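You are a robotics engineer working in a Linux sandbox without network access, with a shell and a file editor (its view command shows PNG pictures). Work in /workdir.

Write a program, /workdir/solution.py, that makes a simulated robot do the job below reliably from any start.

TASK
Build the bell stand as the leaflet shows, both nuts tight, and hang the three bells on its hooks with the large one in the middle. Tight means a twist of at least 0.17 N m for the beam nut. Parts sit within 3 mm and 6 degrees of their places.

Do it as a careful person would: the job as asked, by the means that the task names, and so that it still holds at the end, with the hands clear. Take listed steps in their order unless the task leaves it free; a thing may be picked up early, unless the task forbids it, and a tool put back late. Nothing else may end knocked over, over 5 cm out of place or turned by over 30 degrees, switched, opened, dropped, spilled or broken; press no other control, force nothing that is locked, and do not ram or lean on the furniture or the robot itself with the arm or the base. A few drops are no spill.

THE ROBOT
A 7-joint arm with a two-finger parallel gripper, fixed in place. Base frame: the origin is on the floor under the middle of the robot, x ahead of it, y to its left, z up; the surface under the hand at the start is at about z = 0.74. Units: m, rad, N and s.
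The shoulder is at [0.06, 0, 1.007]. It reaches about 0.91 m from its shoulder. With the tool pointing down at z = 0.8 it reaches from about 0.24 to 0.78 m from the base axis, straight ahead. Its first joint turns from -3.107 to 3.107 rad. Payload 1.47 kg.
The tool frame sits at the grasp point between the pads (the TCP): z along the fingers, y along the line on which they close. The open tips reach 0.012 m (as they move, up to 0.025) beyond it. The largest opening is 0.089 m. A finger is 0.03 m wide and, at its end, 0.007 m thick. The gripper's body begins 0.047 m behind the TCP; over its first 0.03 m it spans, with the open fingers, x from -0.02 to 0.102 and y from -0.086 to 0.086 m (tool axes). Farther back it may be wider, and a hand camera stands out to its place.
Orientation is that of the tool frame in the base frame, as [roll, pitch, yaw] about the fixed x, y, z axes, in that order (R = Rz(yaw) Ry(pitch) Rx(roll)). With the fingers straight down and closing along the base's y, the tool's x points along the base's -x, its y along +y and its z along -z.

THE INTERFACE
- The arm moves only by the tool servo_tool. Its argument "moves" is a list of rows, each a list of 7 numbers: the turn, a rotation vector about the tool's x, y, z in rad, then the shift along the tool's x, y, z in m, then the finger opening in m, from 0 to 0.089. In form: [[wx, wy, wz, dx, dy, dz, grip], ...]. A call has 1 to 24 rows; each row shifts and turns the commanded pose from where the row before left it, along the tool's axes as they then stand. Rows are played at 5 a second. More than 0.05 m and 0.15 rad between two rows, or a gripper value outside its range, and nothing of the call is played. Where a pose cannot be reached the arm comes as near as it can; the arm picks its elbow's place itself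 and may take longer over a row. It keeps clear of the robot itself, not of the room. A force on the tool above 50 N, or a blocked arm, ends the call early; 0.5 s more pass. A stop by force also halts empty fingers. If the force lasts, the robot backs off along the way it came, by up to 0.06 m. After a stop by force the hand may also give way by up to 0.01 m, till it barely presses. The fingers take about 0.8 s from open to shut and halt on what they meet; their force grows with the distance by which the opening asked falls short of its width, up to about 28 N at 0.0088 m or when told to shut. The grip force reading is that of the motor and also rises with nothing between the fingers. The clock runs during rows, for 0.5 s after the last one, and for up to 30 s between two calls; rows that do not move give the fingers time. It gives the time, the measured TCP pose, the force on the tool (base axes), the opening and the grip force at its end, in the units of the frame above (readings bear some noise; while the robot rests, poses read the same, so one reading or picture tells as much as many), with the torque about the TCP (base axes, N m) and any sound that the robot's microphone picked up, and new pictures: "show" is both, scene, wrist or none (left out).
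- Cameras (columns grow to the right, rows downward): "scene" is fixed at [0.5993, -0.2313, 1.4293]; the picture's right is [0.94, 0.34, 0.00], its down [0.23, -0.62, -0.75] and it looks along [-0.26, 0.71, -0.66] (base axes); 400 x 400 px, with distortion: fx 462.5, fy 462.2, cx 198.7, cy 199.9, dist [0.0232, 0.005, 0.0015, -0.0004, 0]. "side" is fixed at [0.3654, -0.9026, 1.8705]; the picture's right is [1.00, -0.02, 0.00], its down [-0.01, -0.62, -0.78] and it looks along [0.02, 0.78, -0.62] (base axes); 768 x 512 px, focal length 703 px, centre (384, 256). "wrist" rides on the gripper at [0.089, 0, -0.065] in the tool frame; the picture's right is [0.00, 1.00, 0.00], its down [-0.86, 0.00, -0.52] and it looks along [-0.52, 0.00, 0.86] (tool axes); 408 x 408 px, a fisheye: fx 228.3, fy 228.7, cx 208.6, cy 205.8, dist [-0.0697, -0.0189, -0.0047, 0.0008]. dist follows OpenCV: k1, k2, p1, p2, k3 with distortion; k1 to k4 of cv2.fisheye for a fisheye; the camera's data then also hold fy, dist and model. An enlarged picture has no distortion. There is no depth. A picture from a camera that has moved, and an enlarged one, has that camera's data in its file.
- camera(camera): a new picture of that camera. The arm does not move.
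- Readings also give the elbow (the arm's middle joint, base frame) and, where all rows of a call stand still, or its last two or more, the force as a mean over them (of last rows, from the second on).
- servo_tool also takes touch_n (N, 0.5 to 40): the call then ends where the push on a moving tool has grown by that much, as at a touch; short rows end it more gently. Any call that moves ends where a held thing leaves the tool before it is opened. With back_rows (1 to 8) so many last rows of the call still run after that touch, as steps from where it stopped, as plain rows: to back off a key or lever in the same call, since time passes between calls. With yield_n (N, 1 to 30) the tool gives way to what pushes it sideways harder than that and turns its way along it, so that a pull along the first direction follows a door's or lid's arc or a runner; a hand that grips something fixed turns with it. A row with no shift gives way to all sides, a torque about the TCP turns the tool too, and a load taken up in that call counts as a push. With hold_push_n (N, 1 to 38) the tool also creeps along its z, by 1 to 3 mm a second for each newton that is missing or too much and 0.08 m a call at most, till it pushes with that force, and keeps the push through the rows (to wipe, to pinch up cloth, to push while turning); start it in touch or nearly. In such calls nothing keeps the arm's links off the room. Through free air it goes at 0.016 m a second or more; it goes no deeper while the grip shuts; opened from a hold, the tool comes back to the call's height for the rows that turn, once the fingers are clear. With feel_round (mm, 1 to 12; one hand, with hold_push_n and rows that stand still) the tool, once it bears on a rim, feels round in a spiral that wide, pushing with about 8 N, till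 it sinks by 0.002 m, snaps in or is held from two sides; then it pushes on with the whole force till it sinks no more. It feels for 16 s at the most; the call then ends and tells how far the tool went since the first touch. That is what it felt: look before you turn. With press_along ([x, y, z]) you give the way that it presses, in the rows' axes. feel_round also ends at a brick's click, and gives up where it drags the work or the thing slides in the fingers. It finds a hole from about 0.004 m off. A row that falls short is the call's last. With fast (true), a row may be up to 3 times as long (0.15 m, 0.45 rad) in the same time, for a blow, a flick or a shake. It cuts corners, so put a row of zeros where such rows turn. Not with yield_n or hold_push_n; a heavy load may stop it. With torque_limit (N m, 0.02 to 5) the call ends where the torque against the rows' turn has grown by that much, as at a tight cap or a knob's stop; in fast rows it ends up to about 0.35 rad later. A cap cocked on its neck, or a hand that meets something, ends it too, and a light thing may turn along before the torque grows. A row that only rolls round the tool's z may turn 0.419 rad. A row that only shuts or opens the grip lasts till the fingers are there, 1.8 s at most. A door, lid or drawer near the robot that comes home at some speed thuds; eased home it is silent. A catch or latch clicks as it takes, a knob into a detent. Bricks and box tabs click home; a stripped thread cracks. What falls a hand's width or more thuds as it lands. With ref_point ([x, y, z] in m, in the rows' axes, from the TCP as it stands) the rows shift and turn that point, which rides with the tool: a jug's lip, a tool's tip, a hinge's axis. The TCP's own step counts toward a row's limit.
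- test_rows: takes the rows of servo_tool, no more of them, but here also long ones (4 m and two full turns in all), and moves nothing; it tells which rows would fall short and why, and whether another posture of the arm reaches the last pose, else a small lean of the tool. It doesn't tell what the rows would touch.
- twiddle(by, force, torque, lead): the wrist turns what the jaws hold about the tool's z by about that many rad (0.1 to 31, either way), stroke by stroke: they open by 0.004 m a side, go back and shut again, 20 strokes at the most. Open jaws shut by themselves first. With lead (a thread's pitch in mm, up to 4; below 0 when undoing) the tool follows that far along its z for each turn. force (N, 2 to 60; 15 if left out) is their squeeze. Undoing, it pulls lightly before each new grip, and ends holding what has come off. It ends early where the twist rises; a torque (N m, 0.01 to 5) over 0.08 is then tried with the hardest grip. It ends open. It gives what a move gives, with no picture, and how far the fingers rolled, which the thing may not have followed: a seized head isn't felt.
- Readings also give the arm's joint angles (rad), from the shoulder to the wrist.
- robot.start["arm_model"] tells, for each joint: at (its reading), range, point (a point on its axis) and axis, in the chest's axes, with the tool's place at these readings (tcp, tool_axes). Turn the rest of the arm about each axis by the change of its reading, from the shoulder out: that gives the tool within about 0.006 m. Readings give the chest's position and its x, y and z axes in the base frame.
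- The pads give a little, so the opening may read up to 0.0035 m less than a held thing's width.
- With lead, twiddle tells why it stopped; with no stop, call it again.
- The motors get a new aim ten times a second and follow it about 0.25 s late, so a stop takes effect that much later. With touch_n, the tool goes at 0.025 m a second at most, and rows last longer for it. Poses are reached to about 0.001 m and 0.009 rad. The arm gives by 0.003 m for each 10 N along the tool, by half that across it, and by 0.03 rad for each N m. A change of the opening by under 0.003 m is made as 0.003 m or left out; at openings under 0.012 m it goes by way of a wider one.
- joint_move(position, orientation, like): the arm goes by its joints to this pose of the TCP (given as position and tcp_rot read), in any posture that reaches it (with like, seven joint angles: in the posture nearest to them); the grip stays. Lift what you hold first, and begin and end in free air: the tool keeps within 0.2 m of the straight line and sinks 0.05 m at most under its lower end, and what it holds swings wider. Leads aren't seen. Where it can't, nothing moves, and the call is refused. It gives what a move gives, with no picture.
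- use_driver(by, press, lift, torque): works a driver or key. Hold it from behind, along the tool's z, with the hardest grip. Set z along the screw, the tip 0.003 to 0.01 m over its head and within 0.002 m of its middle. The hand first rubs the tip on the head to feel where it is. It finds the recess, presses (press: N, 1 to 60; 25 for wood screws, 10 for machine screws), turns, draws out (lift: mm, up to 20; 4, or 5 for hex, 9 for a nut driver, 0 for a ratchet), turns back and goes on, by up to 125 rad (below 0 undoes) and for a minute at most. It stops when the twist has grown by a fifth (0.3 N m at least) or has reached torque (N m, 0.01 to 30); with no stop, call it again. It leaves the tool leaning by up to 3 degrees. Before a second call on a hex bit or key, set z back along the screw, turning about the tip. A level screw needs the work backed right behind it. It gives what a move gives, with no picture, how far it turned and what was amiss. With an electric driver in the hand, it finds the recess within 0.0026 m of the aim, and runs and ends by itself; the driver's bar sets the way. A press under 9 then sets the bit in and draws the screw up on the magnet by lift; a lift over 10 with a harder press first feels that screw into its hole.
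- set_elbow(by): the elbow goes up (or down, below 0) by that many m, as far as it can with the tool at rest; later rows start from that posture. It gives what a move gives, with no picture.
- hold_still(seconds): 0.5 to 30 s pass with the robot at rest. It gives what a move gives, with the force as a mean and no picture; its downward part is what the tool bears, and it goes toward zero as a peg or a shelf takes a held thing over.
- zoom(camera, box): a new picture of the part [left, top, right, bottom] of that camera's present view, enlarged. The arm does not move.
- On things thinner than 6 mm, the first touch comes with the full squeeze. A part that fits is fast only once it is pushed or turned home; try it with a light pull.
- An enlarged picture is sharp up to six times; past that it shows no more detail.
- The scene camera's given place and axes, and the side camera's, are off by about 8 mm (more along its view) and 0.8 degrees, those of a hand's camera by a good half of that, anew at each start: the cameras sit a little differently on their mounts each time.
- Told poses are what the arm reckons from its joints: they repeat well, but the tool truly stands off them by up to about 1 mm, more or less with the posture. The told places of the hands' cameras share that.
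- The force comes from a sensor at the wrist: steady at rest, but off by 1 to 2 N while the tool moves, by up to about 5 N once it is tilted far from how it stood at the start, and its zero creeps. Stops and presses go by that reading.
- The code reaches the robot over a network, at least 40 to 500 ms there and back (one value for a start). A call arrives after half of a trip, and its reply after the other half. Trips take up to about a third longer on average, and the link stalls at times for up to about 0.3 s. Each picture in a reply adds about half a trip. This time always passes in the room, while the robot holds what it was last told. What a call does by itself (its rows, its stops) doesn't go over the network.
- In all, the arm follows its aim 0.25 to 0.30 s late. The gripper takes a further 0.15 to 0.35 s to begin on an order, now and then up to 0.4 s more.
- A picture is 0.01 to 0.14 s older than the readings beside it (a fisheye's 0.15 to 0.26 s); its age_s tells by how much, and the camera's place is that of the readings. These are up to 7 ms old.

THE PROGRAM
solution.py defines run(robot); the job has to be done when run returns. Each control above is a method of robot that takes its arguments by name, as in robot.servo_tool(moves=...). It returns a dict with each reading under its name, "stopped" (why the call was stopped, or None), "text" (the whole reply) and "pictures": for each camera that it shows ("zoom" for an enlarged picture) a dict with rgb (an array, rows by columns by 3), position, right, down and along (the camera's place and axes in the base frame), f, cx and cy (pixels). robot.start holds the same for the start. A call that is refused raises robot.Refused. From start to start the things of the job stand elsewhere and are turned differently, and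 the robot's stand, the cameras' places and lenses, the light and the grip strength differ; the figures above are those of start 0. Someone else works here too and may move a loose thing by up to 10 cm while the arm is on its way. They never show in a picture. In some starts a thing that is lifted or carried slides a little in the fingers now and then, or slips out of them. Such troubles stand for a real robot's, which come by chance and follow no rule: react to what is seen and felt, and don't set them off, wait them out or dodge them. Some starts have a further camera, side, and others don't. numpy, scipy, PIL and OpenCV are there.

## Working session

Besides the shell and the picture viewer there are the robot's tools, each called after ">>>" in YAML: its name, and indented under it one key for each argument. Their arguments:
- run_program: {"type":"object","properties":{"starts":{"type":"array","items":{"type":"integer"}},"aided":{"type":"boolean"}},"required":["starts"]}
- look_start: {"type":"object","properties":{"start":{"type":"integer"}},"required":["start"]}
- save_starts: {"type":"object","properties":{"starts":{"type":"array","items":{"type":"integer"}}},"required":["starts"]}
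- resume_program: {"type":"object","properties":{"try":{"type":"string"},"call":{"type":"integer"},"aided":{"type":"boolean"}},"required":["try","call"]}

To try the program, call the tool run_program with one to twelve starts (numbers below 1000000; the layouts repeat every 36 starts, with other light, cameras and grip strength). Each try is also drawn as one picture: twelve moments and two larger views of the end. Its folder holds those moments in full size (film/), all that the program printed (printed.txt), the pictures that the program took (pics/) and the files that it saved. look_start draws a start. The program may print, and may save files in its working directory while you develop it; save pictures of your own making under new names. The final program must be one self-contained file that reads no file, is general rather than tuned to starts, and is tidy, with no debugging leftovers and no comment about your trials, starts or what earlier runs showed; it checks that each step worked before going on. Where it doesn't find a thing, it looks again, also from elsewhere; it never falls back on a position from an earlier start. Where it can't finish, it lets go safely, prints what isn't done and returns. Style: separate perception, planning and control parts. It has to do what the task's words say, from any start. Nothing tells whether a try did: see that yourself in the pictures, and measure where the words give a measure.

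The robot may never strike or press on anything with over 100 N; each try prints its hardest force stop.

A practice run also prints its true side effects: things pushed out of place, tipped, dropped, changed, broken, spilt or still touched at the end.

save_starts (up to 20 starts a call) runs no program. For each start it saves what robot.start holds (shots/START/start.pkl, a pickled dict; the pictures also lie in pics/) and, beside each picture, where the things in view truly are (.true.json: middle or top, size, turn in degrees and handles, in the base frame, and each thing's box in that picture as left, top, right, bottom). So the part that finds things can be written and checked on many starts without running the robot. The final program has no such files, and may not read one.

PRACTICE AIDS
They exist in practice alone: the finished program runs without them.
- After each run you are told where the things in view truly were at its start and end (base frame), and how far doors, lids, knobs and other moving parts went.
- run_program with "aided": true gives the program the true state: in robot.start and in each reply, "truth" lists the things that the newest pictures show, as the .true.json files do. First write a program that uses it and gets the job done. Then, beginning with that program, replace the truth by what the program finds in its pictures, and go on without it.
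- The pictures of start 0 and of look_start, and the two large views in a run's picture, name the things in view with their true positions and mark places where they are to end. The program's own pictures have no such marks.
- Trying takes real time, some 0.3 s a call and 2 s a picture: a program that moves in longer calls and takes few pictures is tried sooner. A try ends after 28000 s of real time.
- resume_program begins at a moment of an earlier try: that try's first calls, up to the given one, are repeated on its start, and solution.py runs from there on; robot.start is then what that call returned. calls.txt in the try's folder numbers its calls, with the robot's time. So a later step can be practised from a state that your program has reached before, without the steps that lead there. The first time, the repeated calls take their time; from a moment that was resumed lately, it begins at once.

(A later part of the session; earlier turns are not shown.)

```bash
cd /workdir && sed -n 1,400p src/30_perception.py
```

```text
# ======================================================================================
# Perception
# ======================================================================================

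WIDE_FOCAL, WIDE_SIZE, WIDE_CENTRE = 228.0, (640, 480), np.array([320.0, 280.0])

Match = namedtuple("Match", "view points pixels normals weights offsets backed tolerance")
Prior = namedtuple("Prior", "pose sigmas axes pivot")


def picture_pose(picture):
    axes = np.column_stack([picture["right"], picture["down"], picture["along"]])
    return frame(Rotation.from_matrix(axes).as_matrix(), picture["position"])


class HandCamera:
    """The fisheye on the hand: its told mount and what calibration adds to that."""

    def __init__(self, start, arm):
        self.lens, self.arm = start["pictures"]["wrist"], arm
        axes = Rotation.from_matrix(np.array(start["arm_model"]["tool_axes"]).T).as_matrix()
        self.told_mount = inverse(frame(axes, start["position"])) @ picture_pose(self.lens)
        self.error = np.zeros(6)  # shift and turn
        self.tint = None
        grid = np.stack(np.meshgrid(*map(np.arange, WIDE_SIZE)), -1)
        self.wide_map = self.raw_pixels((grid - WIDE_CENTRE) / WIDE_FOCAL).astype(np.float32)
        size = np.array(self.lens["rgb"].shape[1::-1])
        self.wide_valid = (((self.wide_map > 2) & (self.wide_map < size - 3)).all(-1)
                           & (np.linalg.norm(self.wide_map - size / 2, axis=-1) < 0.51 * size[0]))

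    @property
    def mount(self):
        return self.told_mount @ shift(self.error[:3]) @ spin(self.error[3:6])

    def raw_pixels(self, slopes):
        """Where lines of sight (x / z, y / z) fall in the fisheye's own picture."""
        lens = self.lens
        radius = np.linalg.norm(slopes, axis=-1, keepdims=True) + 1e-9
        theta = np.arctan(radius)
        bent = theta * (1 + sum(k * theta ** (2 * i + 2) for i, k in enumerate(lens["dist"])))
        return slopes / radius * bent * (lens["f"], lens["fy"]) + (lens["cx"] - .5, lens["cy"] - .5)

    def zoom_box(self, tool, points):
        """The box of the fisheye's picture that holds the points, or None if they are outside."""
        local = apply(inverse(tool @ self.mount), points)
        local = local[local[:, 2] > 0.45 * np.linalg.norm(local, axis=1)]
        if not len(local):
            return None
        pixels = self.raw_pixels(local[:, :2] / local[:, 2:])
        middle, half = (pixels.min(0) + pixels.max(0)) / 2, np.ptp(pixels, axis=0) / 2
        half = np.maximum(half + 4, 28)
        size = self.lens["rgb"].shape[1::-1]
        low, high = np.clip(middle - half, 8, size), np.clip(middle + half, 0, np.array(size) - 8)
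        return [int(v) for v in (*low, *high)] if (high - low > 15).all() else None


class View:
    """One picture of the hand camera, without distortion, with a map of how brassy it is."""

    def __init__(self, picture, camera, opening, joints):
        self.camera, self.opening, self.joints = camera, opening, joints
        self.told_tool = picture_pose(picture) @ inverse(camera.told_mount)
        self.tool = camera.arm.amend(self.told_tool, joints)
        rgb = np.asarray(picture["rgb"], np.float32)
        if picture.get("model") == "fisheye":
            rgb = cv2.remap(rgb, camera.wide_map, None, cv2.INTER_LINEAR)
            self.focal, self.centre, valid = WIDE_FOCAL, WIDE_CENTRE, camera.wide_valid
        else:
            rgb = cv2.GaussianBlur(rgb, (0, 0), 0.8)
            self.focal = picture["f"]
            self.centre = np.array([picture["cx"], picture["cy"]]) - 0.5
            valid = np.ones(rgb.shape[:2], bool)
        self.size, self.valid = np.array(rgb.shape[1::-1]), valid
        self.free = valid & ~self.cover(self.behind_hand, 3 * MM)
        light = rgb.mean(2)
        usable = self.free if self.free.mean() > 0.05 else valid
        self.light = light / max(np.percentile(light[usable], 30), 10)
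        yellow = (rgb[..., 1] - rgb[..., 2]) / (rgb[..., 1] + rgb[..., 2] + 20)
        self.tint = np.median(yellow[usable & (self.light < 1.1)])
        self.yellow = yellow - (self.tint if camera.tint is None else camera.tint)
        brass = np.maximum(np.clip((self.yellow - 0.03) / 0.08, 0, 1),
                           0.8 * np.clip((self.light - 1.8) / 0.6, 0, 1))
        self.image = np.dstack([rgb, brass]).astype(np.float32)
        self.glaring = (light > 200) | (self.light > 2.6)

    @property
    def pose(self):
        return self.tool @ self.camera.mount

    def project(self, points):
        """Pixels and depths of points."""
        local = apply(inverse(self.pose), points)
        depth = local[..., 2]
        return self.focal * local[..., :2] / np.maximum(depth, 5 * MM)[..., None] + self.centre, depth

    def rays(self, pixels):
        slopes = (np.asarray(pixels) - self.centre) / self.focal
        return np.concatenate([slopes, np.ones_like(slopes[..., :1])], -1) @ self.pose[:3, :3].T

    def hit(self, pixel, height):
        """Where a pixel's line of sight meets a level plane, 3 m away at most."""
        eye, ray = self.pose[:3, 3], self.rays(pixel)
        return eye + ray * min((height - eye[2]) / min(ray[2], -1e-3), 3)

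    def sample(self, image, pixels, outside=0):
        """An image's values at the nearest pixels."""
        cells = np.round(pixels).astype(int)
        inside = ((cells >= 0) & (cells < self.size)).all(-1)
        cells = np.clip(cells, 0, self.size - 1)
        return np.where(inside, image[cells[..., 1], cells[..., 0]], outside)

    def behind_hand(self, points, margin=0.0):
        """Whether the fingers or the palm hide each point."""
        eye = self.camera.mount[:3, 3]
        way = apply(inverse(self.tool), points) - eye
        way[np.abs(way) < 1e-9] = 1e-9
        boxes = hand_boxes(self.opening)[:-2] + margin * np.array([[-1], [1]])
        crossing = (boxes - eye) / way[:, None, None]
        enter, leave = crossing.min(2).max(2), crossing.max(2).min(2)
        return ((enter < leave) & (enter < 1) & (leave > 0)).any(1)

    def cover(self, hides, *args):
        """The mask of the pixels where hides(points) holds for points far away."""
        grid = np.stack(np.meshgrid(*(np.arange(2, n + 2, 5) for n in self.size)), -1)
        hidden = hides(self.pose[:3, 3] + 2 * self.rays(grid.reshape(-1, 2)), *args)
        hidden = hidden.reshape(grid.shape[:2]).astype(np.float32)
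        return cv2.resize(hidden, tuple(int(n) for n in self.size)) > 0.2


def paint(canvas, pixels, spans, values=None):
    """Fill the convex pieces of a projected shape."""
    fixed = np.round(np.clip(pixels, -4000, 4000) * 16).astype(np.int32)
    for k, (a, b) in enumerate(spans):
        value = 1 if values is None else float(values[k])
        cv2.fillConvexPoly(canvas, cv2.convexHull(fixed[a:b]), value, shift=4)
    return canvas


class Scenery:
    """What else shows in a view: the depth of other parts, the hand and the leaflet."""

    def __init__(self, view, scene, parts=None):
        self.view, self.scene, self.leaflet = view, scene, leaflet_solid(scene.leaflet, 2 * MM)
        self.parts = list(scene.parts) if parts is None else parts
        self.depth = np.full(view.size[::-1], 9.0, np.float32)
        for part in self.parts:
            pixels, depth = view.project(apply(part.pose, part.shape.vertices))
            pieces = [(depth[a:b].mean(), (a, b)) for a, b in part.shape.spans if depth[a:b].min() > 0.01]
            if not pieces or (pixels.max(0) < 0).any() or (pixels.min(0) > view.size).any():
                continue
            depths, spans = zip(*sorted(pieces, reverse=True))
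            self.depth = np.minimum(self.depth, paint(np.full_like(self.depth, 9), pixels, spans, depths))
        self.depth = cv2.erode(self.depth, np.ones((5, 5)))

    def test(self, points):
        """For each point, whether it is in sight, and whether something bright is behind it."""
        view = self.view
        pixels, depth = view.project(points)
        other = view.sample(self.depth, pixels, 9)
        seen = view.sample(view.valid, pixels, False) & (depth > 0.02) & (other > depth + 0.02)
        seen &= ((pixels > 3) & (pixels < view.size - 4)).all(1) & ~view.behind_hand(points, 0.7 * MM)
        eye = view.pose[:3, 3]
        seen &= ~self.leaflet.hides(eye, points)
        return seen, (other < 8) | self.off_table(eye + 10 * (points - eye))

    def off_table(self, points):
        """Whether the line of sight to each far point ends on the leaflet or the wall."""
        eye, wall = self.view.pose[:3, 3], inverse(self.scene.wall)[0]
        way = points - eye
        ground = eye + way * ((self.scene.table - eye[2]) / np.minimum(way[:, 2:], -1e-3))
        return self.leaflet.hides(eye, points) | (ground @ wall[:3] + wall[3] > -3 * MM)

    def open_ground(self):
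        """The mask of the pixels that show neither the hand, the leaflet, the wall nor a known part."""
        behind = cv2.dilate(self.view.cover(self.off_table).astype(np.uint8), np.ones((5, 5)))
        return self.view.free & (self.depth > 8) & (behind == 0)


def outline(view, shape, pose):
    """Points on a shape's outline in a view.

    Returns them in its own frame and as pixels, their normals, and which lie over its own body.
    """
    pixels, depth = view.project(apply(pose, shape.vertices))
    low = np.maximum(pixels.min(0), 0) - 4
    extent = np.minimum(pixels.max(0), view.size) + 4 - low
    spans = [(a, b) for a, b in shape.spans if depth[a:b].min() > 0.01]
    if (extent < 9).any() or not spans:
        return np.zeros((0, 3)), np.zeros((0, 2)), np.zeros((0, 2)), np.zeros(0, bool)
    mask = paint(np.zeros((2 * extent[::-1] + 1).astype(int), np.uint8), 2 * (pixels - low), spans,
                 [1 + (a >= shape.head_start) for a, _ in spans])
    spacing = np.clip(extent.max() / 70, 1.5, 4)
    starts, ends, shares = [], [], []
    for a, b in spans:
        hull = a + cv2.convexHull(pixels[a:b].astype(np.float32), returnPoints=False)[:, 0]
        after = np.roll(hull, -1)
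        lengths = np.linalg.norm(pixels[after] - pixels[hull], axis=1)
        run = np.concatenate([[0], np.cumsum(lengths)])
        at = np.arange(spacing / 2, run[-1], spacing)
        k = np.searchsorted(run, at) - 1
        starts.append(hull[k])
        ends.append(after[k])
        shares.append((at - run[k]) / lengths[k])
    i, j, share = map(np.concatenate, (starts, ends, shares))
    along = pixels[j] - pixels[i]
    spots = pixels[i] + share[:, None] * along
    normals = along[:, ::-1] * (1, -1) / np.linalg.norm(along, axis=1, keepdims=True)
    keep = ((spots > 0) & (spots < view.size - 1)).all(1)
    in_front = (i >= shape.head_start) & (depth[i] < view.project(apply(pose, shape.centre))[1] - 8 * MM)
    for out in (0.9, 2.5):
        cells = np.clip(np.round(2 * (spots + out * normals - low)), 0, np.array(mask.shape[::-1]) - 1)
        beyond = mask[cells[:, 1].astype(int), cells[:, 0].astype(int)]
        keep &= beyond <= in_front
    share = share * depth[i] / (share * depth[i] + (1 - share) * depth[j])
    points = shape.vertices[i] + share[:, None] * (shape.vertices[j] - shape.vertices[i])
    return points[keep], spots[keep], normals[keep], beyond[keep] > 0


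def match_edges(scenery, shape, pose, reach):
    """Look for the brass edge within reach pixels of each visible outline point."""
    view = scenery.view
    points, pixels, normals, inner = outline(view, shape, pose)
    seen, backed = scenery.test(apply(pose, points))
    seen &= (np.abs(points[:, 2] - shape.faint) > 1 * MM) | (pose[2, 2] < 0.7)
    points, pixels, normals, backed = (a[seen] for a in (points, pixels, normals, backed | inner))
    if not len(points):
        return Match(view, points, pixels, normals, np.zeros(0), np.zeros(0), backed, 0.0)
    below, depth = view.project(apply(pose, points - 5 * MM * Z))
    backed |= (points[:, 2] < shape.skirt) & (((below - pixels) * normals).sum(1) > 0.7)
    steps = np.arange(-np.ceil(reach) - 3, np.ceil(reach) + 3.01, 0.5)
    probes = (pixels[:, None] + steps[:, None] * normals[:, None]).astype(np.float32)
    values = cv2.remap(view.image, probes, None, cv2.INTER_LINEAR, borderMode=cv2.BORDER_REPLICATE)
    change = values[:, 8:-4, :3] - values[:, 4:-8, :3]
    contrast = np.sqrt((change ** 2).mean(2) + 4 * (change[..., 1] - change[..., 2]) ** 2)
    leaving = np.clip(values[:, :-12, 3] - values[:, 12:, 3], 0, 1)
    leaving[backed] = 0.5
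    peak = np.zeros(contrast.shape, bool)
    peak[:, 1:-1] = (contrast[:, 1:-1] >= contrast[:, :-2]) & (contrast[:, 1:-1] > contrast[:, 2:])
    strength = peak * contrast / (contrast + 15) * (0.05 + leaving)
    steps = steps[6:-6]
    best = (strength * np.exp(-0.5 * (steps / (0.7 * reach)) ** 2)).argmax(1).clip(1, len(steps) - 2)
    rows = np.arange(len(best))
    before, at, after = (contrast[rows, best + k] for k in (-1, 0, 1))
    bend = np.minimum(before - 2 * at + after, -1e-6)
    offsets = steps[best] + 0.5 * np.clip(0.5 * (before - after) / bend, -1, 1)
    return Match(view, points, pixels + offsets[:, None] * normals, normals,
                 strength[rows, best], offsets, backed, np.maximum(0.4 * MM * view.focal / depth, 1.3))


def displaced(prior, change):
    """The prior's pose, shifted and turned about its pivot along its axes."""
    return shift(prior.axes @ change[:3]) @ spin(prior.axes @ change[3:], prior.pivot) @ prior.pose


def resting_prior(shape, pose, slide=15 * MM, height=0.5 * MM):
    """A part on a level surface slides and turns freely; one on its side also rolls."""
    centre = apply(pose, shape.centre)
    if abs(pose[2, 2]) > 0.9:
        turn = 1e-4 if shape.turned else 0.3
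        return Prior(pose, np.array([slide, slide, height, 0.002, 0.002, turn]), np.eye(3), centre)
    along = unit(pose[:3, 2] * (1, 1, 0))
    axes = np.column_stack([along, np.cross(Z, along), Z])
    roll, pitch = (1e-4, 0.01) if shape.turned else (0.2, 0.04)
    return Prior(pose, np.array([slide, slide, height + 0.3 * MM, roll, pitch, 0.3]), axes, centre)


def held_priors(pose, tool):
    """A held part stays between the pads, but can slide along them and swing about the grip."""
    pads, sigmas = apply(tool, 0.01 * Z), np.array([5 * MM, 0.4 * MM, 5 * MM, 0.02, 0.15, 0.03])
    slides = [shift((aside * tool[:3, 0] - sag * Z) * MM) for sag in (0, 9, 18) for aside in (0, -9, 9)]
    swings = [spin(swing * tool[:3, 1], pads) for swing in (0.3, -0.3, 0.6, -0.6)]
    return [Prior(change @ pose, sigmas, tool[:3, :3], pads) for change in slides + swings]


def seated_priors(part, seat):
    """A part on a rod has little play, but a nut may be at any height; a bell swings on its hook."""
    if part.kind in BELLS:
        sigmas = np.array([0.5 * MM, 3 * MM, 0.7 * MM, 0.08, 0.08, 0.2])
        return [Prior(part.pose, sigmas, seat[:3, :3], apply(seat, (RING_HEIGHT[part.kind] + 9 * MM) * Z))]
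    rise, turn = 3 * MM if part.kind == "nut" else 1 * MM, 1e-4 if part.shape.turned else 0.01
    sigmas = np.array([1 * MM, 1 * MM, rise, 0.005, 0.005, turn])
    poses = [part.pose] + [shift(k * THREAD * Z) @ seat for k in (0, 1) if part.kind == "nut"]
    return [Prior(pose, sigmas, np.eye(3), apply(pose, part.shape.centre)) for pose in poses]


def fit_pose(sceneries, shape, prior, search):
    """Fit a shape's outline to the edges in some views, from up to search metres off.

    Returns the pose and the last edge matches.
    """
    change, pose = np.zeros(6), prior.pose
    scales = [s.view.focal / max(s.view.project(apply(pose, shape.centre))[1], 0.05) for s in sceneries]
    for stage in (1, 0.7, 0.5, 0.3, 0.2, 0.1, 0, 0):
        reaches = [np.clip(stage * search * scale, 3, 45) for scale in scales]
        matches = [match_edges(s, shape, pose, reach) for s, reach in zip(sceneries, reaches)]
        for _ in range(3):
            normal, pull = np.diag(prior.sigmas ** -2.0), change * prior.sigmas ** -2.0
            for match, reach in zip(matches, reaches):
                view, points = match.view, apply(pose, match.points)
                pixels, depth = view.project(points)
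                miss = ((pixels - match.pixels) * match.normals).sum(1)
                slope = np.column_stack([view.focal * match.normals,
                                         -((pixels - view.centre) * match.normals).sum(1)])
                slope = slope / depth[:, None] @ view.pose[:3, :3].T
                lever = points - prior.pivot - prior.axes @ change[:3]
                jacobian = np.hstack([slope @ prior.axes, np.cross(lever, slope) @ prior.axes])
                spread = reach / 3
                weights = 0.3 * match.weights / (spread ** 2 + miss ** 2)
                normal += jacobian.T @ (jacobian * weights[:, None])
                pull += jacobian.T @ (weights * miss)
            change = change - np.linalg.solve(normal, pull)
            pose = displaced(prior, change)
    return pose, matches


def fit_ring(sceneries, shape, prior):
    """Fit a bell that is nearly at its prior's pose, but may be turned any way about its axis."""
    fits = [fit_pose(sceneries, shape, prior._replace(pose=prior.pose @ spin(turn * DEG * Z)), 3 * MM)
            for turn in range(0, 180, 20)]
    return max(fits, key=lambda fit: support(fit[1])[0])


def support(matches):
    """The share of an outline that has an edge where it should, and how many points tell so."""
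    agree = total = 0.0
    for match in matches:
        trust = np.where(match.backed, 0.3, 1.0)
        agree += trust @ ((np.abs(match.offsets) < match.tolerance) & (match.weights > 0.08))
        total += trust.sum()
    return agree / max(total, 1.0), total


def brass_share(scenery, shape, pose):
    """How much of a shape is in sight, and how much of that looks like brass."""
    points = apply(pose, shape.points)
    seen = scenery.test(points)[0]
    if not seen.any():
        return 0.0, 0.0
    view = scenery.view
    brass = cv2.dilate(view.image[..., 3], np.ones((3, 3)))
    return seen.mean(), (view.sample(brass, view.project(points[seen])[0]) > 0.35).mean()


def brass_patches(scenery):
    """Brass on the dark table that no known part explains, as (point, radius), largest first."""
    view, table = scenery.view, scenery.scene.table
    ground = scenery.open_ground & (cv2.erode(scenery.depth, np.ones((5, 5))) > 8)
    yellow = (view.yellow > 0.085) & ground
    brass = cv2.morphologyEx((yellow | (view.glaring & ground)).astype(np.uint8),
                             cv2.MORPH_CLOSE, np.ones((5, 5)))
    count, labels, stats, centres = cv2.connectedComponentsWithStats(brass)
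    patches = []
    for k in range(1, count):
        point = view.hit(centres[k], table + 0.02)
        metres = view.project(point)[1] / view.focal
        area = stats[k, cv2.CC_STAT_AREA] * metres ** 2
        if area < 150 * MM ** 2 or np.linalg.norm(point[:2]) > 1.05 or metres > 2.3 * MM:
            continue
        patch = (labels == k).astype(np.uint8)
        rim = (cv2.dilate(patch, np.ones((9, 9))) > cv2.dilate(patch, np.ones((5, 5)))) & ground
        if rim.any() and (view.light[rim] < 1.6).mean() > 0.5:
            radius = np.linalg.norm(np.argwhere(patch)[:, ::-1] - centres[k], axis=1).max() * metres
            if radius < 0.3 and view.light[patch > 0].max() > 1.8 and yellow[patch > 0].mean() > 0.1:
                patches.append((area, point, radius))
    return [patch[1:] for patch in sorted(patches, key=lambda patch: -patch[0])]


def guess_poses(scenery, point, kinds, each=3):
    """For each kind, the resting poses whose silhouettes best cover the brass round a point."""
    view, table = scenery.view, scenery.scene.table
    pixel, depth = view.project(point)
    scale = min(1.0, depth / view.focal / (0.9 * MM))
    ground = scenery.open_ground.astype(np.float32)
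    brass = view.image[..., 3] * ground * ((view.yellow > 0.03) | view.glaring)
    ground, brass = (cv2.resize(image.astype(np.float32), None, fx=scale, fy=scale,
                                interpolation=cv2.INTER_AREA) for image in (ground, brass))
    count, labels = cv2.connectedComponents((cv2.dilate(brass, np.ones((3, 3))) > 0.5).astype(np.uint8))
    if count < 2:
        return []
    cells = np.argwhere(labels)
    nearness = np.exp(-((cells[:, ::-1] - pixel * scale) ** 2).sum(1) / (2 * 15 ** 2))
    brass = brass * (labels == np.bincount(labels[labels > 0], nearness + 1e-9).argmax())
    area, pad = brass.sum(), 40
    ground, brass = (np.pad(image, pad) for image in (ground, brass))
    guesses = []
    for kind in kinds:
        shape, scored = SHAPES[kind], []
        for rest in shape.rests:
            height = apply(rest, shape.points.mean(0))
            middle = view.hit(pixel, table + height[2])
            pose = shift(middle - height) @ rest
            pixels = view.project(apply(pose, shape.vertices))[0] * scale
            low = pixels.min(0) - 1
            size = (pixels.max(0) + 2 - low).astype(int)[::-1]
            if (size >= brass.shape).any():
                continue
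            mask = paint(np.zeros(size, np.float32), pixels - low, shape.spans)
            if not 0.15 * area < mask.sum() < 2.5 * area:
                continue
```

```bash
cd /workdir && sed -n 401,800p src/30_perception.py
```

```text
            covered, visible = (cv2.matchTemplate(image, mask, cv2.TM_CCORR) for image in (brass, ground))
            overlap = covered / (area + 2 * (visible - covered) + 0.3 * (mask.sum() - visible))
            _, score, _, corner = cv2.minMaxLoc(overlap)
            moved = view.hit(pixel + (np.array(corner) - pad - low) / scale, middle[2])
            scored.append((score, shift(moved - middle) @ pose))
        chosen = []
        for score, pose in sorted(scored, key=lambda entry: -entry[0]):
            if len(chosen) < each and all(np.linalg.norm(turn_between(pose, other)) > 28 * DEG
                                          for _, _, other in chosen):
                chosen.append((score, kind, pose))
        guesses += chosen
    return sorted(guesses, key=lambda guess: -guess[0])


def identify(scenery, point, kinds, height_error=0.7 * MM):
    """The part that best explains the brass round a point, or None."""
    guesses = guess_poses(scenery, point, kinds)
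    best, best_merit = None, 0.0
    for overlap, kind, pose in guesses[:8]:
        if overlap < 0.55 * guesses[0][0]:
            break
        shape = SHAPES[kind]
        prior = resting_prior(shape, pose, height=height_error)
        pose, matches = fit_pose([scenery], shape, prior, 4 * MM + 2 * height_error)
        if kind in BELLS and support(matches)[0] > 0.55:
            pose, matches = fit_ring([scenery], shape, resting_prior(shape, pose))
        agreement, count = support(matches)
        visible, brassy = brass_share(scenery, shape, pose)
        merit = agreement ** 2 * overlap
        if agreement > 0.74 and count > 25 and visible > 0.55 and brassy > 0.85 and merit > best_merit:
            best, best_merit = Part(kind, pose), merit
    return best


def edge_evidence(scenery, reach):
    """For each pixel and each of eight directions, from 0 to 1, whether a new edge is that near.

    Two more layers tell where there may be brass, and where there may be bare table. Where
    something else shows, all are in between.
    """
    view, scene = scenery.view, scenery.scene
    shade = cv2.GaussianBlur(np.log(view.image[..., :3] + 15), (0, 0), 1.0)
    shade = np.dstack([shade.mean(2), *(1.5 * (shade[..., k] - shade[..., 2]) for k in (0, 1))])
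    dx, dy = (cv2.Sobel(shade, cv2.CV_32F, k, 1 - k) for k in (1, 0))
    edges = cv2.Canny((1e3 * dx).astype(np.int16), (1e3 * dy).astype(np.int16), 120, 240, L2gradient=True)
    directions = np.arctan2(2 * (dx * dy).sum(2), (dx * dx - dy * dy).sum(2))
    known = np.zeros_like(edges)
    for part in scenery.parts:
        for pixel in outline(view, part.shape, part.pose)[1]:
            cv2.circle(known, np.round(pixel).astype(int).tolist(), 2, 1, -1)
    layers = []
    for direction in np.arange(8) * np.pi / 4:
        fitting = (edges > 0) & (known == 0) & (np.cos(directions - direction) > np.cos(45 * DEG))
        layers.append(np.exp(-(cv2.distanceTransform(np.uint8(~fitting), cv2.DIST_L2, 3) / reach) ** 2))
    brass = view.image[..., 3]
    layers += [cv2.dilate(brass, np.ones((3, 3))), np.where(scenery.open_ground, 1 - brass, 0.8)]
    evidence = np.dstack(layers)
    others = Scenery(view, scene, [part for part in scenery.parts if part.kind != "base"])
    evidence[~others.open_ground] = [0.45] * 8 + [0.7] * 2
    evidence[[0, -1]] = evidence[:, [0, -1]] = [0.35] * 8 + [0.5] * 2
    return evidence


def sweep(sceneries, shape, spots, count=14):
    """The resting poses at some spots whose outlines have the most edges in all the views."""
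    middle, found = np.median(spots, axis=0), []
    offsets = (spots - middle).astype(np.float32)
    maps = [edge_evidence(s, 3 * MM * s.view.focal / s.view.project(middle)[1]) for s in sceneries]
    for rest in shape.rests + shape.leans:
        pose, scores = shift(middle) @ rest, np.zeros(len(spots))
        for scenery, evidence in zip(sceneries, maps):
            view = scenery.view
            points, _, normals, inner = outline(view, shape, pose)
            pick = np.flatnonzero(~inner)[::max((~inner).sum() // 24, 1)]
            layers = np.round(np.arctan2(normals[pick, 1], normals[pick, 0]) * 8 / np.pi).astype(int) % 8
            layers = np.concatenate([layers, np.repeat([8, 9], len(pick[::2]))])
            rim = apply(inverse(view.pose) @ pose, points[pick])
            across = np.pad(normals[pick[::2]], ((0, 0), (0, 1))) * MM
            local = np.vstack([rim, rim[::2] - 2 * across, rim[::2] + 4 * across]).astype(np.float32)
            local = local + (offsets @ view.pose[:3, :3]).astype(np.float32)[:, None]
            scale = view.focal / np.maximum(local[..., 2], 5 * MM)
            u, v = (np.clip(scale * local[..., k] + view.centre[k] + 0.5, 0, view.size[k] - 1).astype(int)
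                    for k in (0, 1))
            scores += evidence[v, u, layers].sum(1) / max(len(layers), 1)
        for _ in range(3):
            best = scores.argmax()
            found.append((scores[best], shift(offsets[best]) @ pose))
            scores[np.linalg.norm(spots - spots[best], axis=1) < 0.015] = 0
    chosen = []
    for _, pose in sorted(found, key=lambda entry: -entry[0]):
        alike = [other for other in chosen if np.linalg.norm(apply(pose - other, shape.centre)) < 0.02]
        if len(chosen) < count and len(alike) < count // 2 and not any(
                np.linalg.norm(turn_between(pose, other)) < 20 * DEG for other in alike):
            chosen.append(pose)
    return chosen


def free_fit(sceneries, part, poses):
    """The best fit of a part that may lie any way, starting from each of some poses.

    Returns the share of its outline that has edges, each view being allowed a little play, and its pose.
    """
    shape, best, scene = part.shape, (0.0, None), sceneries[0].scene
    others = cKDTree(np.vstack([other.points for other in sceneries[0].parts] + [-Z]))
    for pose in poses:
        for search in (8 * MM, 3 * MM):
            prior = Prior(pose, np.repeat([8 * MM, 0.25], 3), np.eye(3), apply(pose, shape.centre))
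            pose, matches = fit_pose(sceneries, shape, prior, search)
        if part.kind in BELLS and support(matches)[0] > 0.55:
            pose, matches = fit_ring(sceneries, shape, prior._replace(pose=pose))
        points = apply(pose, shape.points)
        depth = np.maximum(scene.table - points[:, 2], -sceneries[0].leaflet.distance(points)).max()
        agreement, count = support(matches)
        if (agreement > 0.7 * best[0] and count > 40 and depth < 5 * MM
                and (others.query(points)[0] < 2 * MM).mean() < 0.25):
            play = prior._replace(pose=pose, sigmas=np.repeat([0.3 * MM, 1e-3], 3))
            agreement = support([fit_pose([scenery], shape, play, 0)[1][0] for scenery in sceneries])[0]
            best = max(best, (agreement, pose), key=lambda entry: entry[0])
    return best


def calibrate(camera, base, views, matches, table):
    """Fit the camera's mount, the joints' offsets and the base's pose to its edges in some views.

    Each view is allowed a little play. Returns the table's height; the rest is set in place.
    """
    prior = resting_prior(base.shape, shift((table - base.bottom) * Z) @ base.pose, 0.03, 0.3 * MM)
    sigmas = np.concatenate([np.repeat([6 * MM, 0.01], 3), [2 * MM], prior.sigmas, [0.004] * 5,
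                             *[np.repeat([0.12 * MM, 0.0005], 3)] * len(matches)])

    def settle(values):
        camera.error, camera.arm.offsets = values[:6], np.pad(values[13:18], 1)
        base.pose = shift(values[6] * Z) @ displaced(prior, values[7:13])
        for view in views:
            view.tool = camera.arm.amend(view.told_tool, view.joints)
        return table + values[6]

    def misses(scaled):
        values = scaled * sigmas
        settle(values)
        rows = [scaled] + [(view.tool - view.told_tool)[:3, 3] / (1.5 * MM) for view in views]
        for match, play in zip(matches, values[18:].reshape(-1, 6)):
            pose = shift(play[:3]) @ spin(play[3:], match.view.tool[:3, 3]) @ base.pose
            pixels, depth = match.view.project(apply(pose, match.points))
            miss = ((pixels - match.pixels) * match.normals).sum(1) * depth / match.view.focal
            weights = match.weights / (1 + match.offsets ** 2)
            rows.append(miss / (0.15 * MM) * np.sqrt(6 * weights / max(weights.sum(), 20)))
        return np.concatenate(rows)

    return settle(least_squares(misses, np.zeros(len(sigmas)), method="lm").x * sigmas)


def whiteness(views, points, leaflet=None):
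    """How much lighter than the table some points look, from 0 to 1; 0.5 where they don't show."""
    total, seen = np.zeros((2, len(points)))
    for view in views:
        eye, (pixels, depth) = view.pose[:3, 3], view.project(points)
        weight = view.sample(view.free, pixels, False) * (depth > 0.1)
        weight = weight / np.maximum(np.linalg.norm(points - eye, axis=1), 0.1) ** 6
        if leaflet is not None:
            weight *= ~leaflet.hides(eye, points)
        total += weight * np.clip(view.sample(view.light, pixels) - 1.4, 0, 1)
        seen += weight
    return np.where(seen > 0, total / np.maximum(seen, 1e-6), 0.5).astype(np.float32)


def find_leaflet(views, table):
    """The leaflet's pose, from its bright front edge on the dark table, or None."""
    cell, half = 4 * MM, 275
    axis = (np.arange(2 * half + 1) - half) * cell
    ground = np.dstack([*np.meshgrid(axis, axis), np.full((len(axis),) * 2, table)])
    white = whiteness(views, ground.reshape(-1, 3)).reshape(ground.shape[:2])
    width = int(round(LEAFLET_WIDTH / cell))
    end = width // 2
    best = (0.35, None)
    for bearing in np.arange(-180, 180, 1.0):
        turning = cv2.getRotationMatrix2D((half, half), bearing, 1)
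        turned = cv2.warpAffine(white, turning, white.shape, borderValue=0.5)[:, half:]
        strip, spot = cv2.blur(turned, (3, width - 4)), cv2.blur(turned, (3, 5))
        behind, corner = np.roll(strip, -2, 1), np.roll(spot, -3, 1)
        edges = [behind - np.roll(strip, 2, 1)]
        edges += [np.roll(corner, side * (end - 3), 0) - np.roll(corner, side * (end + 3), 0)
                  for side in (-1, 1)]
        _, score, _, (x, y) = cv2.minMaxLoc(0.6 * np.minimum.reduce(edges) + 0.4 * edges[0])
        if score > best[0]:
            best = (score, spin(bearing * DEG * Z) @ shift([x * cell, (y - half) * cell, table]))
    return best[1]


def find_wall(views, leaflet):
    """A pose on the table's back edge, x into the wall; at the leaflet's back if none shows."""
    depths, beside = np.arange(-8, 60) * 3 * MM + LEAFLET_DEPTH, np.arange(-0.6, 0.6, 0.01)
    grid = np.array(list(itertools.product(depths, beside[np.abs(beside) > 0.23], [0])))
    best = (0.1, leaflet @ shift(LEAFLET_DEPTH * X))
    for turn in np.arange(-4, 4.1, 0.5) * DEG:
        pose = leaflet @ spin(turn * Z)
        white = whiteness(views, apply(pose, grid), leaflet_solid(leaflet, 15 * MM))
        profile = white.reshape(len(depths), -1).mean(1)
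        rise = profile[4:] - profile[:-4]
        if rise.max() > best[0]:
            best = (rise.max(), pose @ shift(depths[rise.argmax() + 2] * X))
    return best[1]


class Eyes:
    """Takes pictures with the hand camera and keeps the scene in step with them."""

    def __init__(self, robot, hand, scene):
        self.robot, self.hand, self.scene = robot, hand, scene
        self.camera = HandCamera(robot.start, hand.arm)

    def view(self, points=None, margin=0.0):
        """A new picture: the whole, or a close-up round some points (None if they are outside)."""
        self.hand.settle()
        if points is None:
            picture = self.robot.camera(camera="wrist")["pictures"]["wrist"]
        else:
            around = margin * np.vstack([np.eye(3), -np.eye(3)])
            box = self.camera.zoom_box(self.hand.pose, (points[:, None] + around).reshape(-1, 3))
            if box is None:
                return None
            picture = self.robot.zoom(camera="wrist", box=box)["pictures"]["zoom"]
        view = View(picture, self.camera, self.hand.width, self.hand.joints)
        if self.scene.held:
            self.scene.held.pose = view.tool @ self.scene.grip
        return view

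    def size_up(self, views):
        """Find the leaflet, the wall and, roughly, the base. Returns whether all were found."""
        scene = self.scene
        self.camera.tint = np.median([view.tint for view in views])
        scene.leaflet = find_leaflet(views, scene.table)
        if scene.leaflet is None:
            return False
        scene.wall = find_wall(views, scene.leaflet)
        patches = [(scenery, point, radius) for scenery in (Scenery(view, scene) for view in views)
                   for point, radius in brass_patches(scenery) if radius > 0.07]
        for scenery, point, _ in sorted(patches, key=lambda patch: patch[0].view.project(patch[1])[1]):
            base = identify(scenery, point, ["base"], 6 * MM)
            if base:
                scene.parts = [base]
                return True
        return False

    def calibrate(self, views):
        """Calibrate on views of the base from different sides. Returns whether they served."""
        scene, base = self.scene, self.scene.first("base")
        for search, height in ((20 * MM, 8 * MM), (6 * MM, 2 * MM), (2 * MM, 0.5 * MM)):
            prior = resting_prior(base.shape, base.pose, height=height)
            fits = [fit_pose([Scenery(view, scene, [])], base.shape, prior, search)[1] for view in views]
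            good = [matches[0] for matches in fits if support(matches)[0] > 0.7]
            if len(good) < 4:
                return False
            scene.table = calibrate(self.camera, base, views, good, scene.table)
        return True

    def scan(self):
        """Drop the loose parts that have left their places, and add those that have turned up.

        Returns the places of brass that could not be made out.
        """
        scene, view = self.scene, self.view()
        confirmed, tried, unexplained = [], [], []
        for part in scene.loose():
            visible, brassy = brass_share(Scenery(view, scene, scene.besides(part)), part.shape, part.pose)
            if visible > 0.4 and view.project(part.centre)[1] < 0.55:
                if brassy < 0.75 and not (part.examined and brassy > 0.4):
                    scene.lose(part)
                else:
                    confirmed.append(part)
        while len(tried) < 12:
            patches = [(point, radius) for point, radius in brass_patches(Scenery(view, scene))
                       if all(np.linalg.norm(point - other) > 0.015 for other in tried)]
            kinds = set(scene.missing()) | {part.kind for part in scene.loose() if part not in confirmed}
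            if not patches or not kinds:
                break
            point, radius = patches[0]
            tried.append(point)
            if not scene.missing() and np.linalg.norm(point - view.tool[:3, 3]) > 0.35:
                continue
            close = self.view(point[None], 1.3 * radius + 0.015)
            part = close and identify(Scenery(close, scene), point, sorted(kinds))
            if part and self.admit(part, confirmed):
                confirmed.append(part)
            else:
                unexplained.append(point)
        return unexplained

    def admit(self, part, confirmed):
        """Add a part to the scene, in place of one of its kind that may have been moved."""
        scene = self.scene
        if part.kind not in scene.missing():
            doubtful = [other for other in scene.loose()
                        if other.kind == part.kind and other not in confirmed]
            gone = min(doubtful, key=lambda other: np.linalg.norm(other.centre - part.centre))
            if np.linalg.norm(gone.centre - part.centre) > 0.16:
                return False
            scene.parts.remove(gone)
        scene.parts.append(part)
        return True

    def examine(self, views, part, place, radius):
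        """Fit a part to views from several sides, however it lies round a place.

        Returns the share of its outline that has edges there.
        """
        scene = self.scene
        sceneries = [Scenery(view, scene, scene.besides(part)) for view in views if view]
        if len(sceneries) < 2:
            return 0.0
        poses = sweep(sceneries, part.shape, scene.landing_spots(part.kind, place, radius))
        poses += [scene.seat_pose(seat) @ spin(turn * Z) for seat in scene.open_seats()
                  for turn in (0, np.pi) if seat.kind == part.kind]
        agreement, pose = free_fit(sceneries, part, poses + [part.pose])
        if pose is not None:
            part.pose, part.examined = pose, True
            part.pose = scene.settled(part)
        return agreement

    def fit(self, part, priors_in, search, needed=0.65, margin=0.05):
        """The part's pose in a new close-up, or None if it does not show where it is expected.

        priors_in gives the likely poses for a view. Small changes are tried first, and a larger
        one has to fit better by a margin; in clutter, where edges match by chance, by more.
        """
        view = self.view(part.points[::10], search + (12 if part is self.scene.held else 4) * MM)
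        if view is None:
            return None
        scenery, best = Scenery(view, self.scene, self.scene.besides(part)), None
        priors = priors_in(view)
        for prior, reach in [(priors[0], 1.5 * MM), (priors[0], 5 * MM)] + [(p, search) for p in priors]:
            pose, matches = fit_pose([scenery], part.shape, prior, reach)
            agreement, count = support(matches)
            agreement -= 0.15 * (reach > 1.5 * MM and count < 80)
            if agreement > needed and count > 20 and brass_share(scenery, part.shape, pose)[1] > 0.8:
                best, needed = pose, agreement + margin
            if needed > 0.9 + margin:
                break
        return best

    def locate(self, part, search=6 * MM, needed=0.65):
        """Measure where a part rests. Returns whether it was found."""
        poses, margin = [self.scene.settled(part)], 0.05
        if part.kind == "nut" and not part.upright:  # end on, it looks much the same either way round
            poses, margin = poses + [spin(np.pi * Z, apply(poses[0], 11.5 * MM * Z)) @ poses[0]], 0.02
        if part.kind == "beam":  # most of its outline also matches one hook further along
            poses += [poses[0] @ shift(x * X) for x in (-HOOK_SPACING, HOOK_SPACING)]
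        priors = [resting_prior(part.shape, pose) for pose in poses]
        pose = self.fit(part, lambda view: priors, search, needed, margin)
        if pose is not None and part.kind == "base":
            self.scene.move_base(pose)
        if pose is not None:
            part.pose = pose
            part.pose = shift(max(self.scene.table - part.bottom, 0) * Z) @ pose
        return pose is not None

    def check_stand(self):
        """Measure where the stand is. Returns whether it was found."""
        return self.locate(self.scene.whole_stand())

    def check_seat(self, part):
        """Measure a part on the stand. Returns whether it sits as it should."""
        seat = self.scene.seat_pose(part.seat)
        pose = self.fit(part, lambda view: seated_priors(part, seat), 4 * MM)
        if pose is None or not self.scene.is_seated(pose, part.seat):
            return False
        part.pose = seat if part.kind == "pillar" else pose
        return True

    def check_grip(self):
        """Measure how the held part lies in the hand. Returns whether it could be made out."""
        scene, part = self.scene, self.scene.held
        self.hand.settle()
        part.pose = self.hand.pose @ scene.grip
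        pose = self.fit(part, lambda view: held_priors(part.pose, view.tool), 7 * MM, margin=0.1)
        if pose is not None:
            part.pose, scene.grip = pose, scene.grip @ inverse(part.pose) @ pose
        return pose is not None
```

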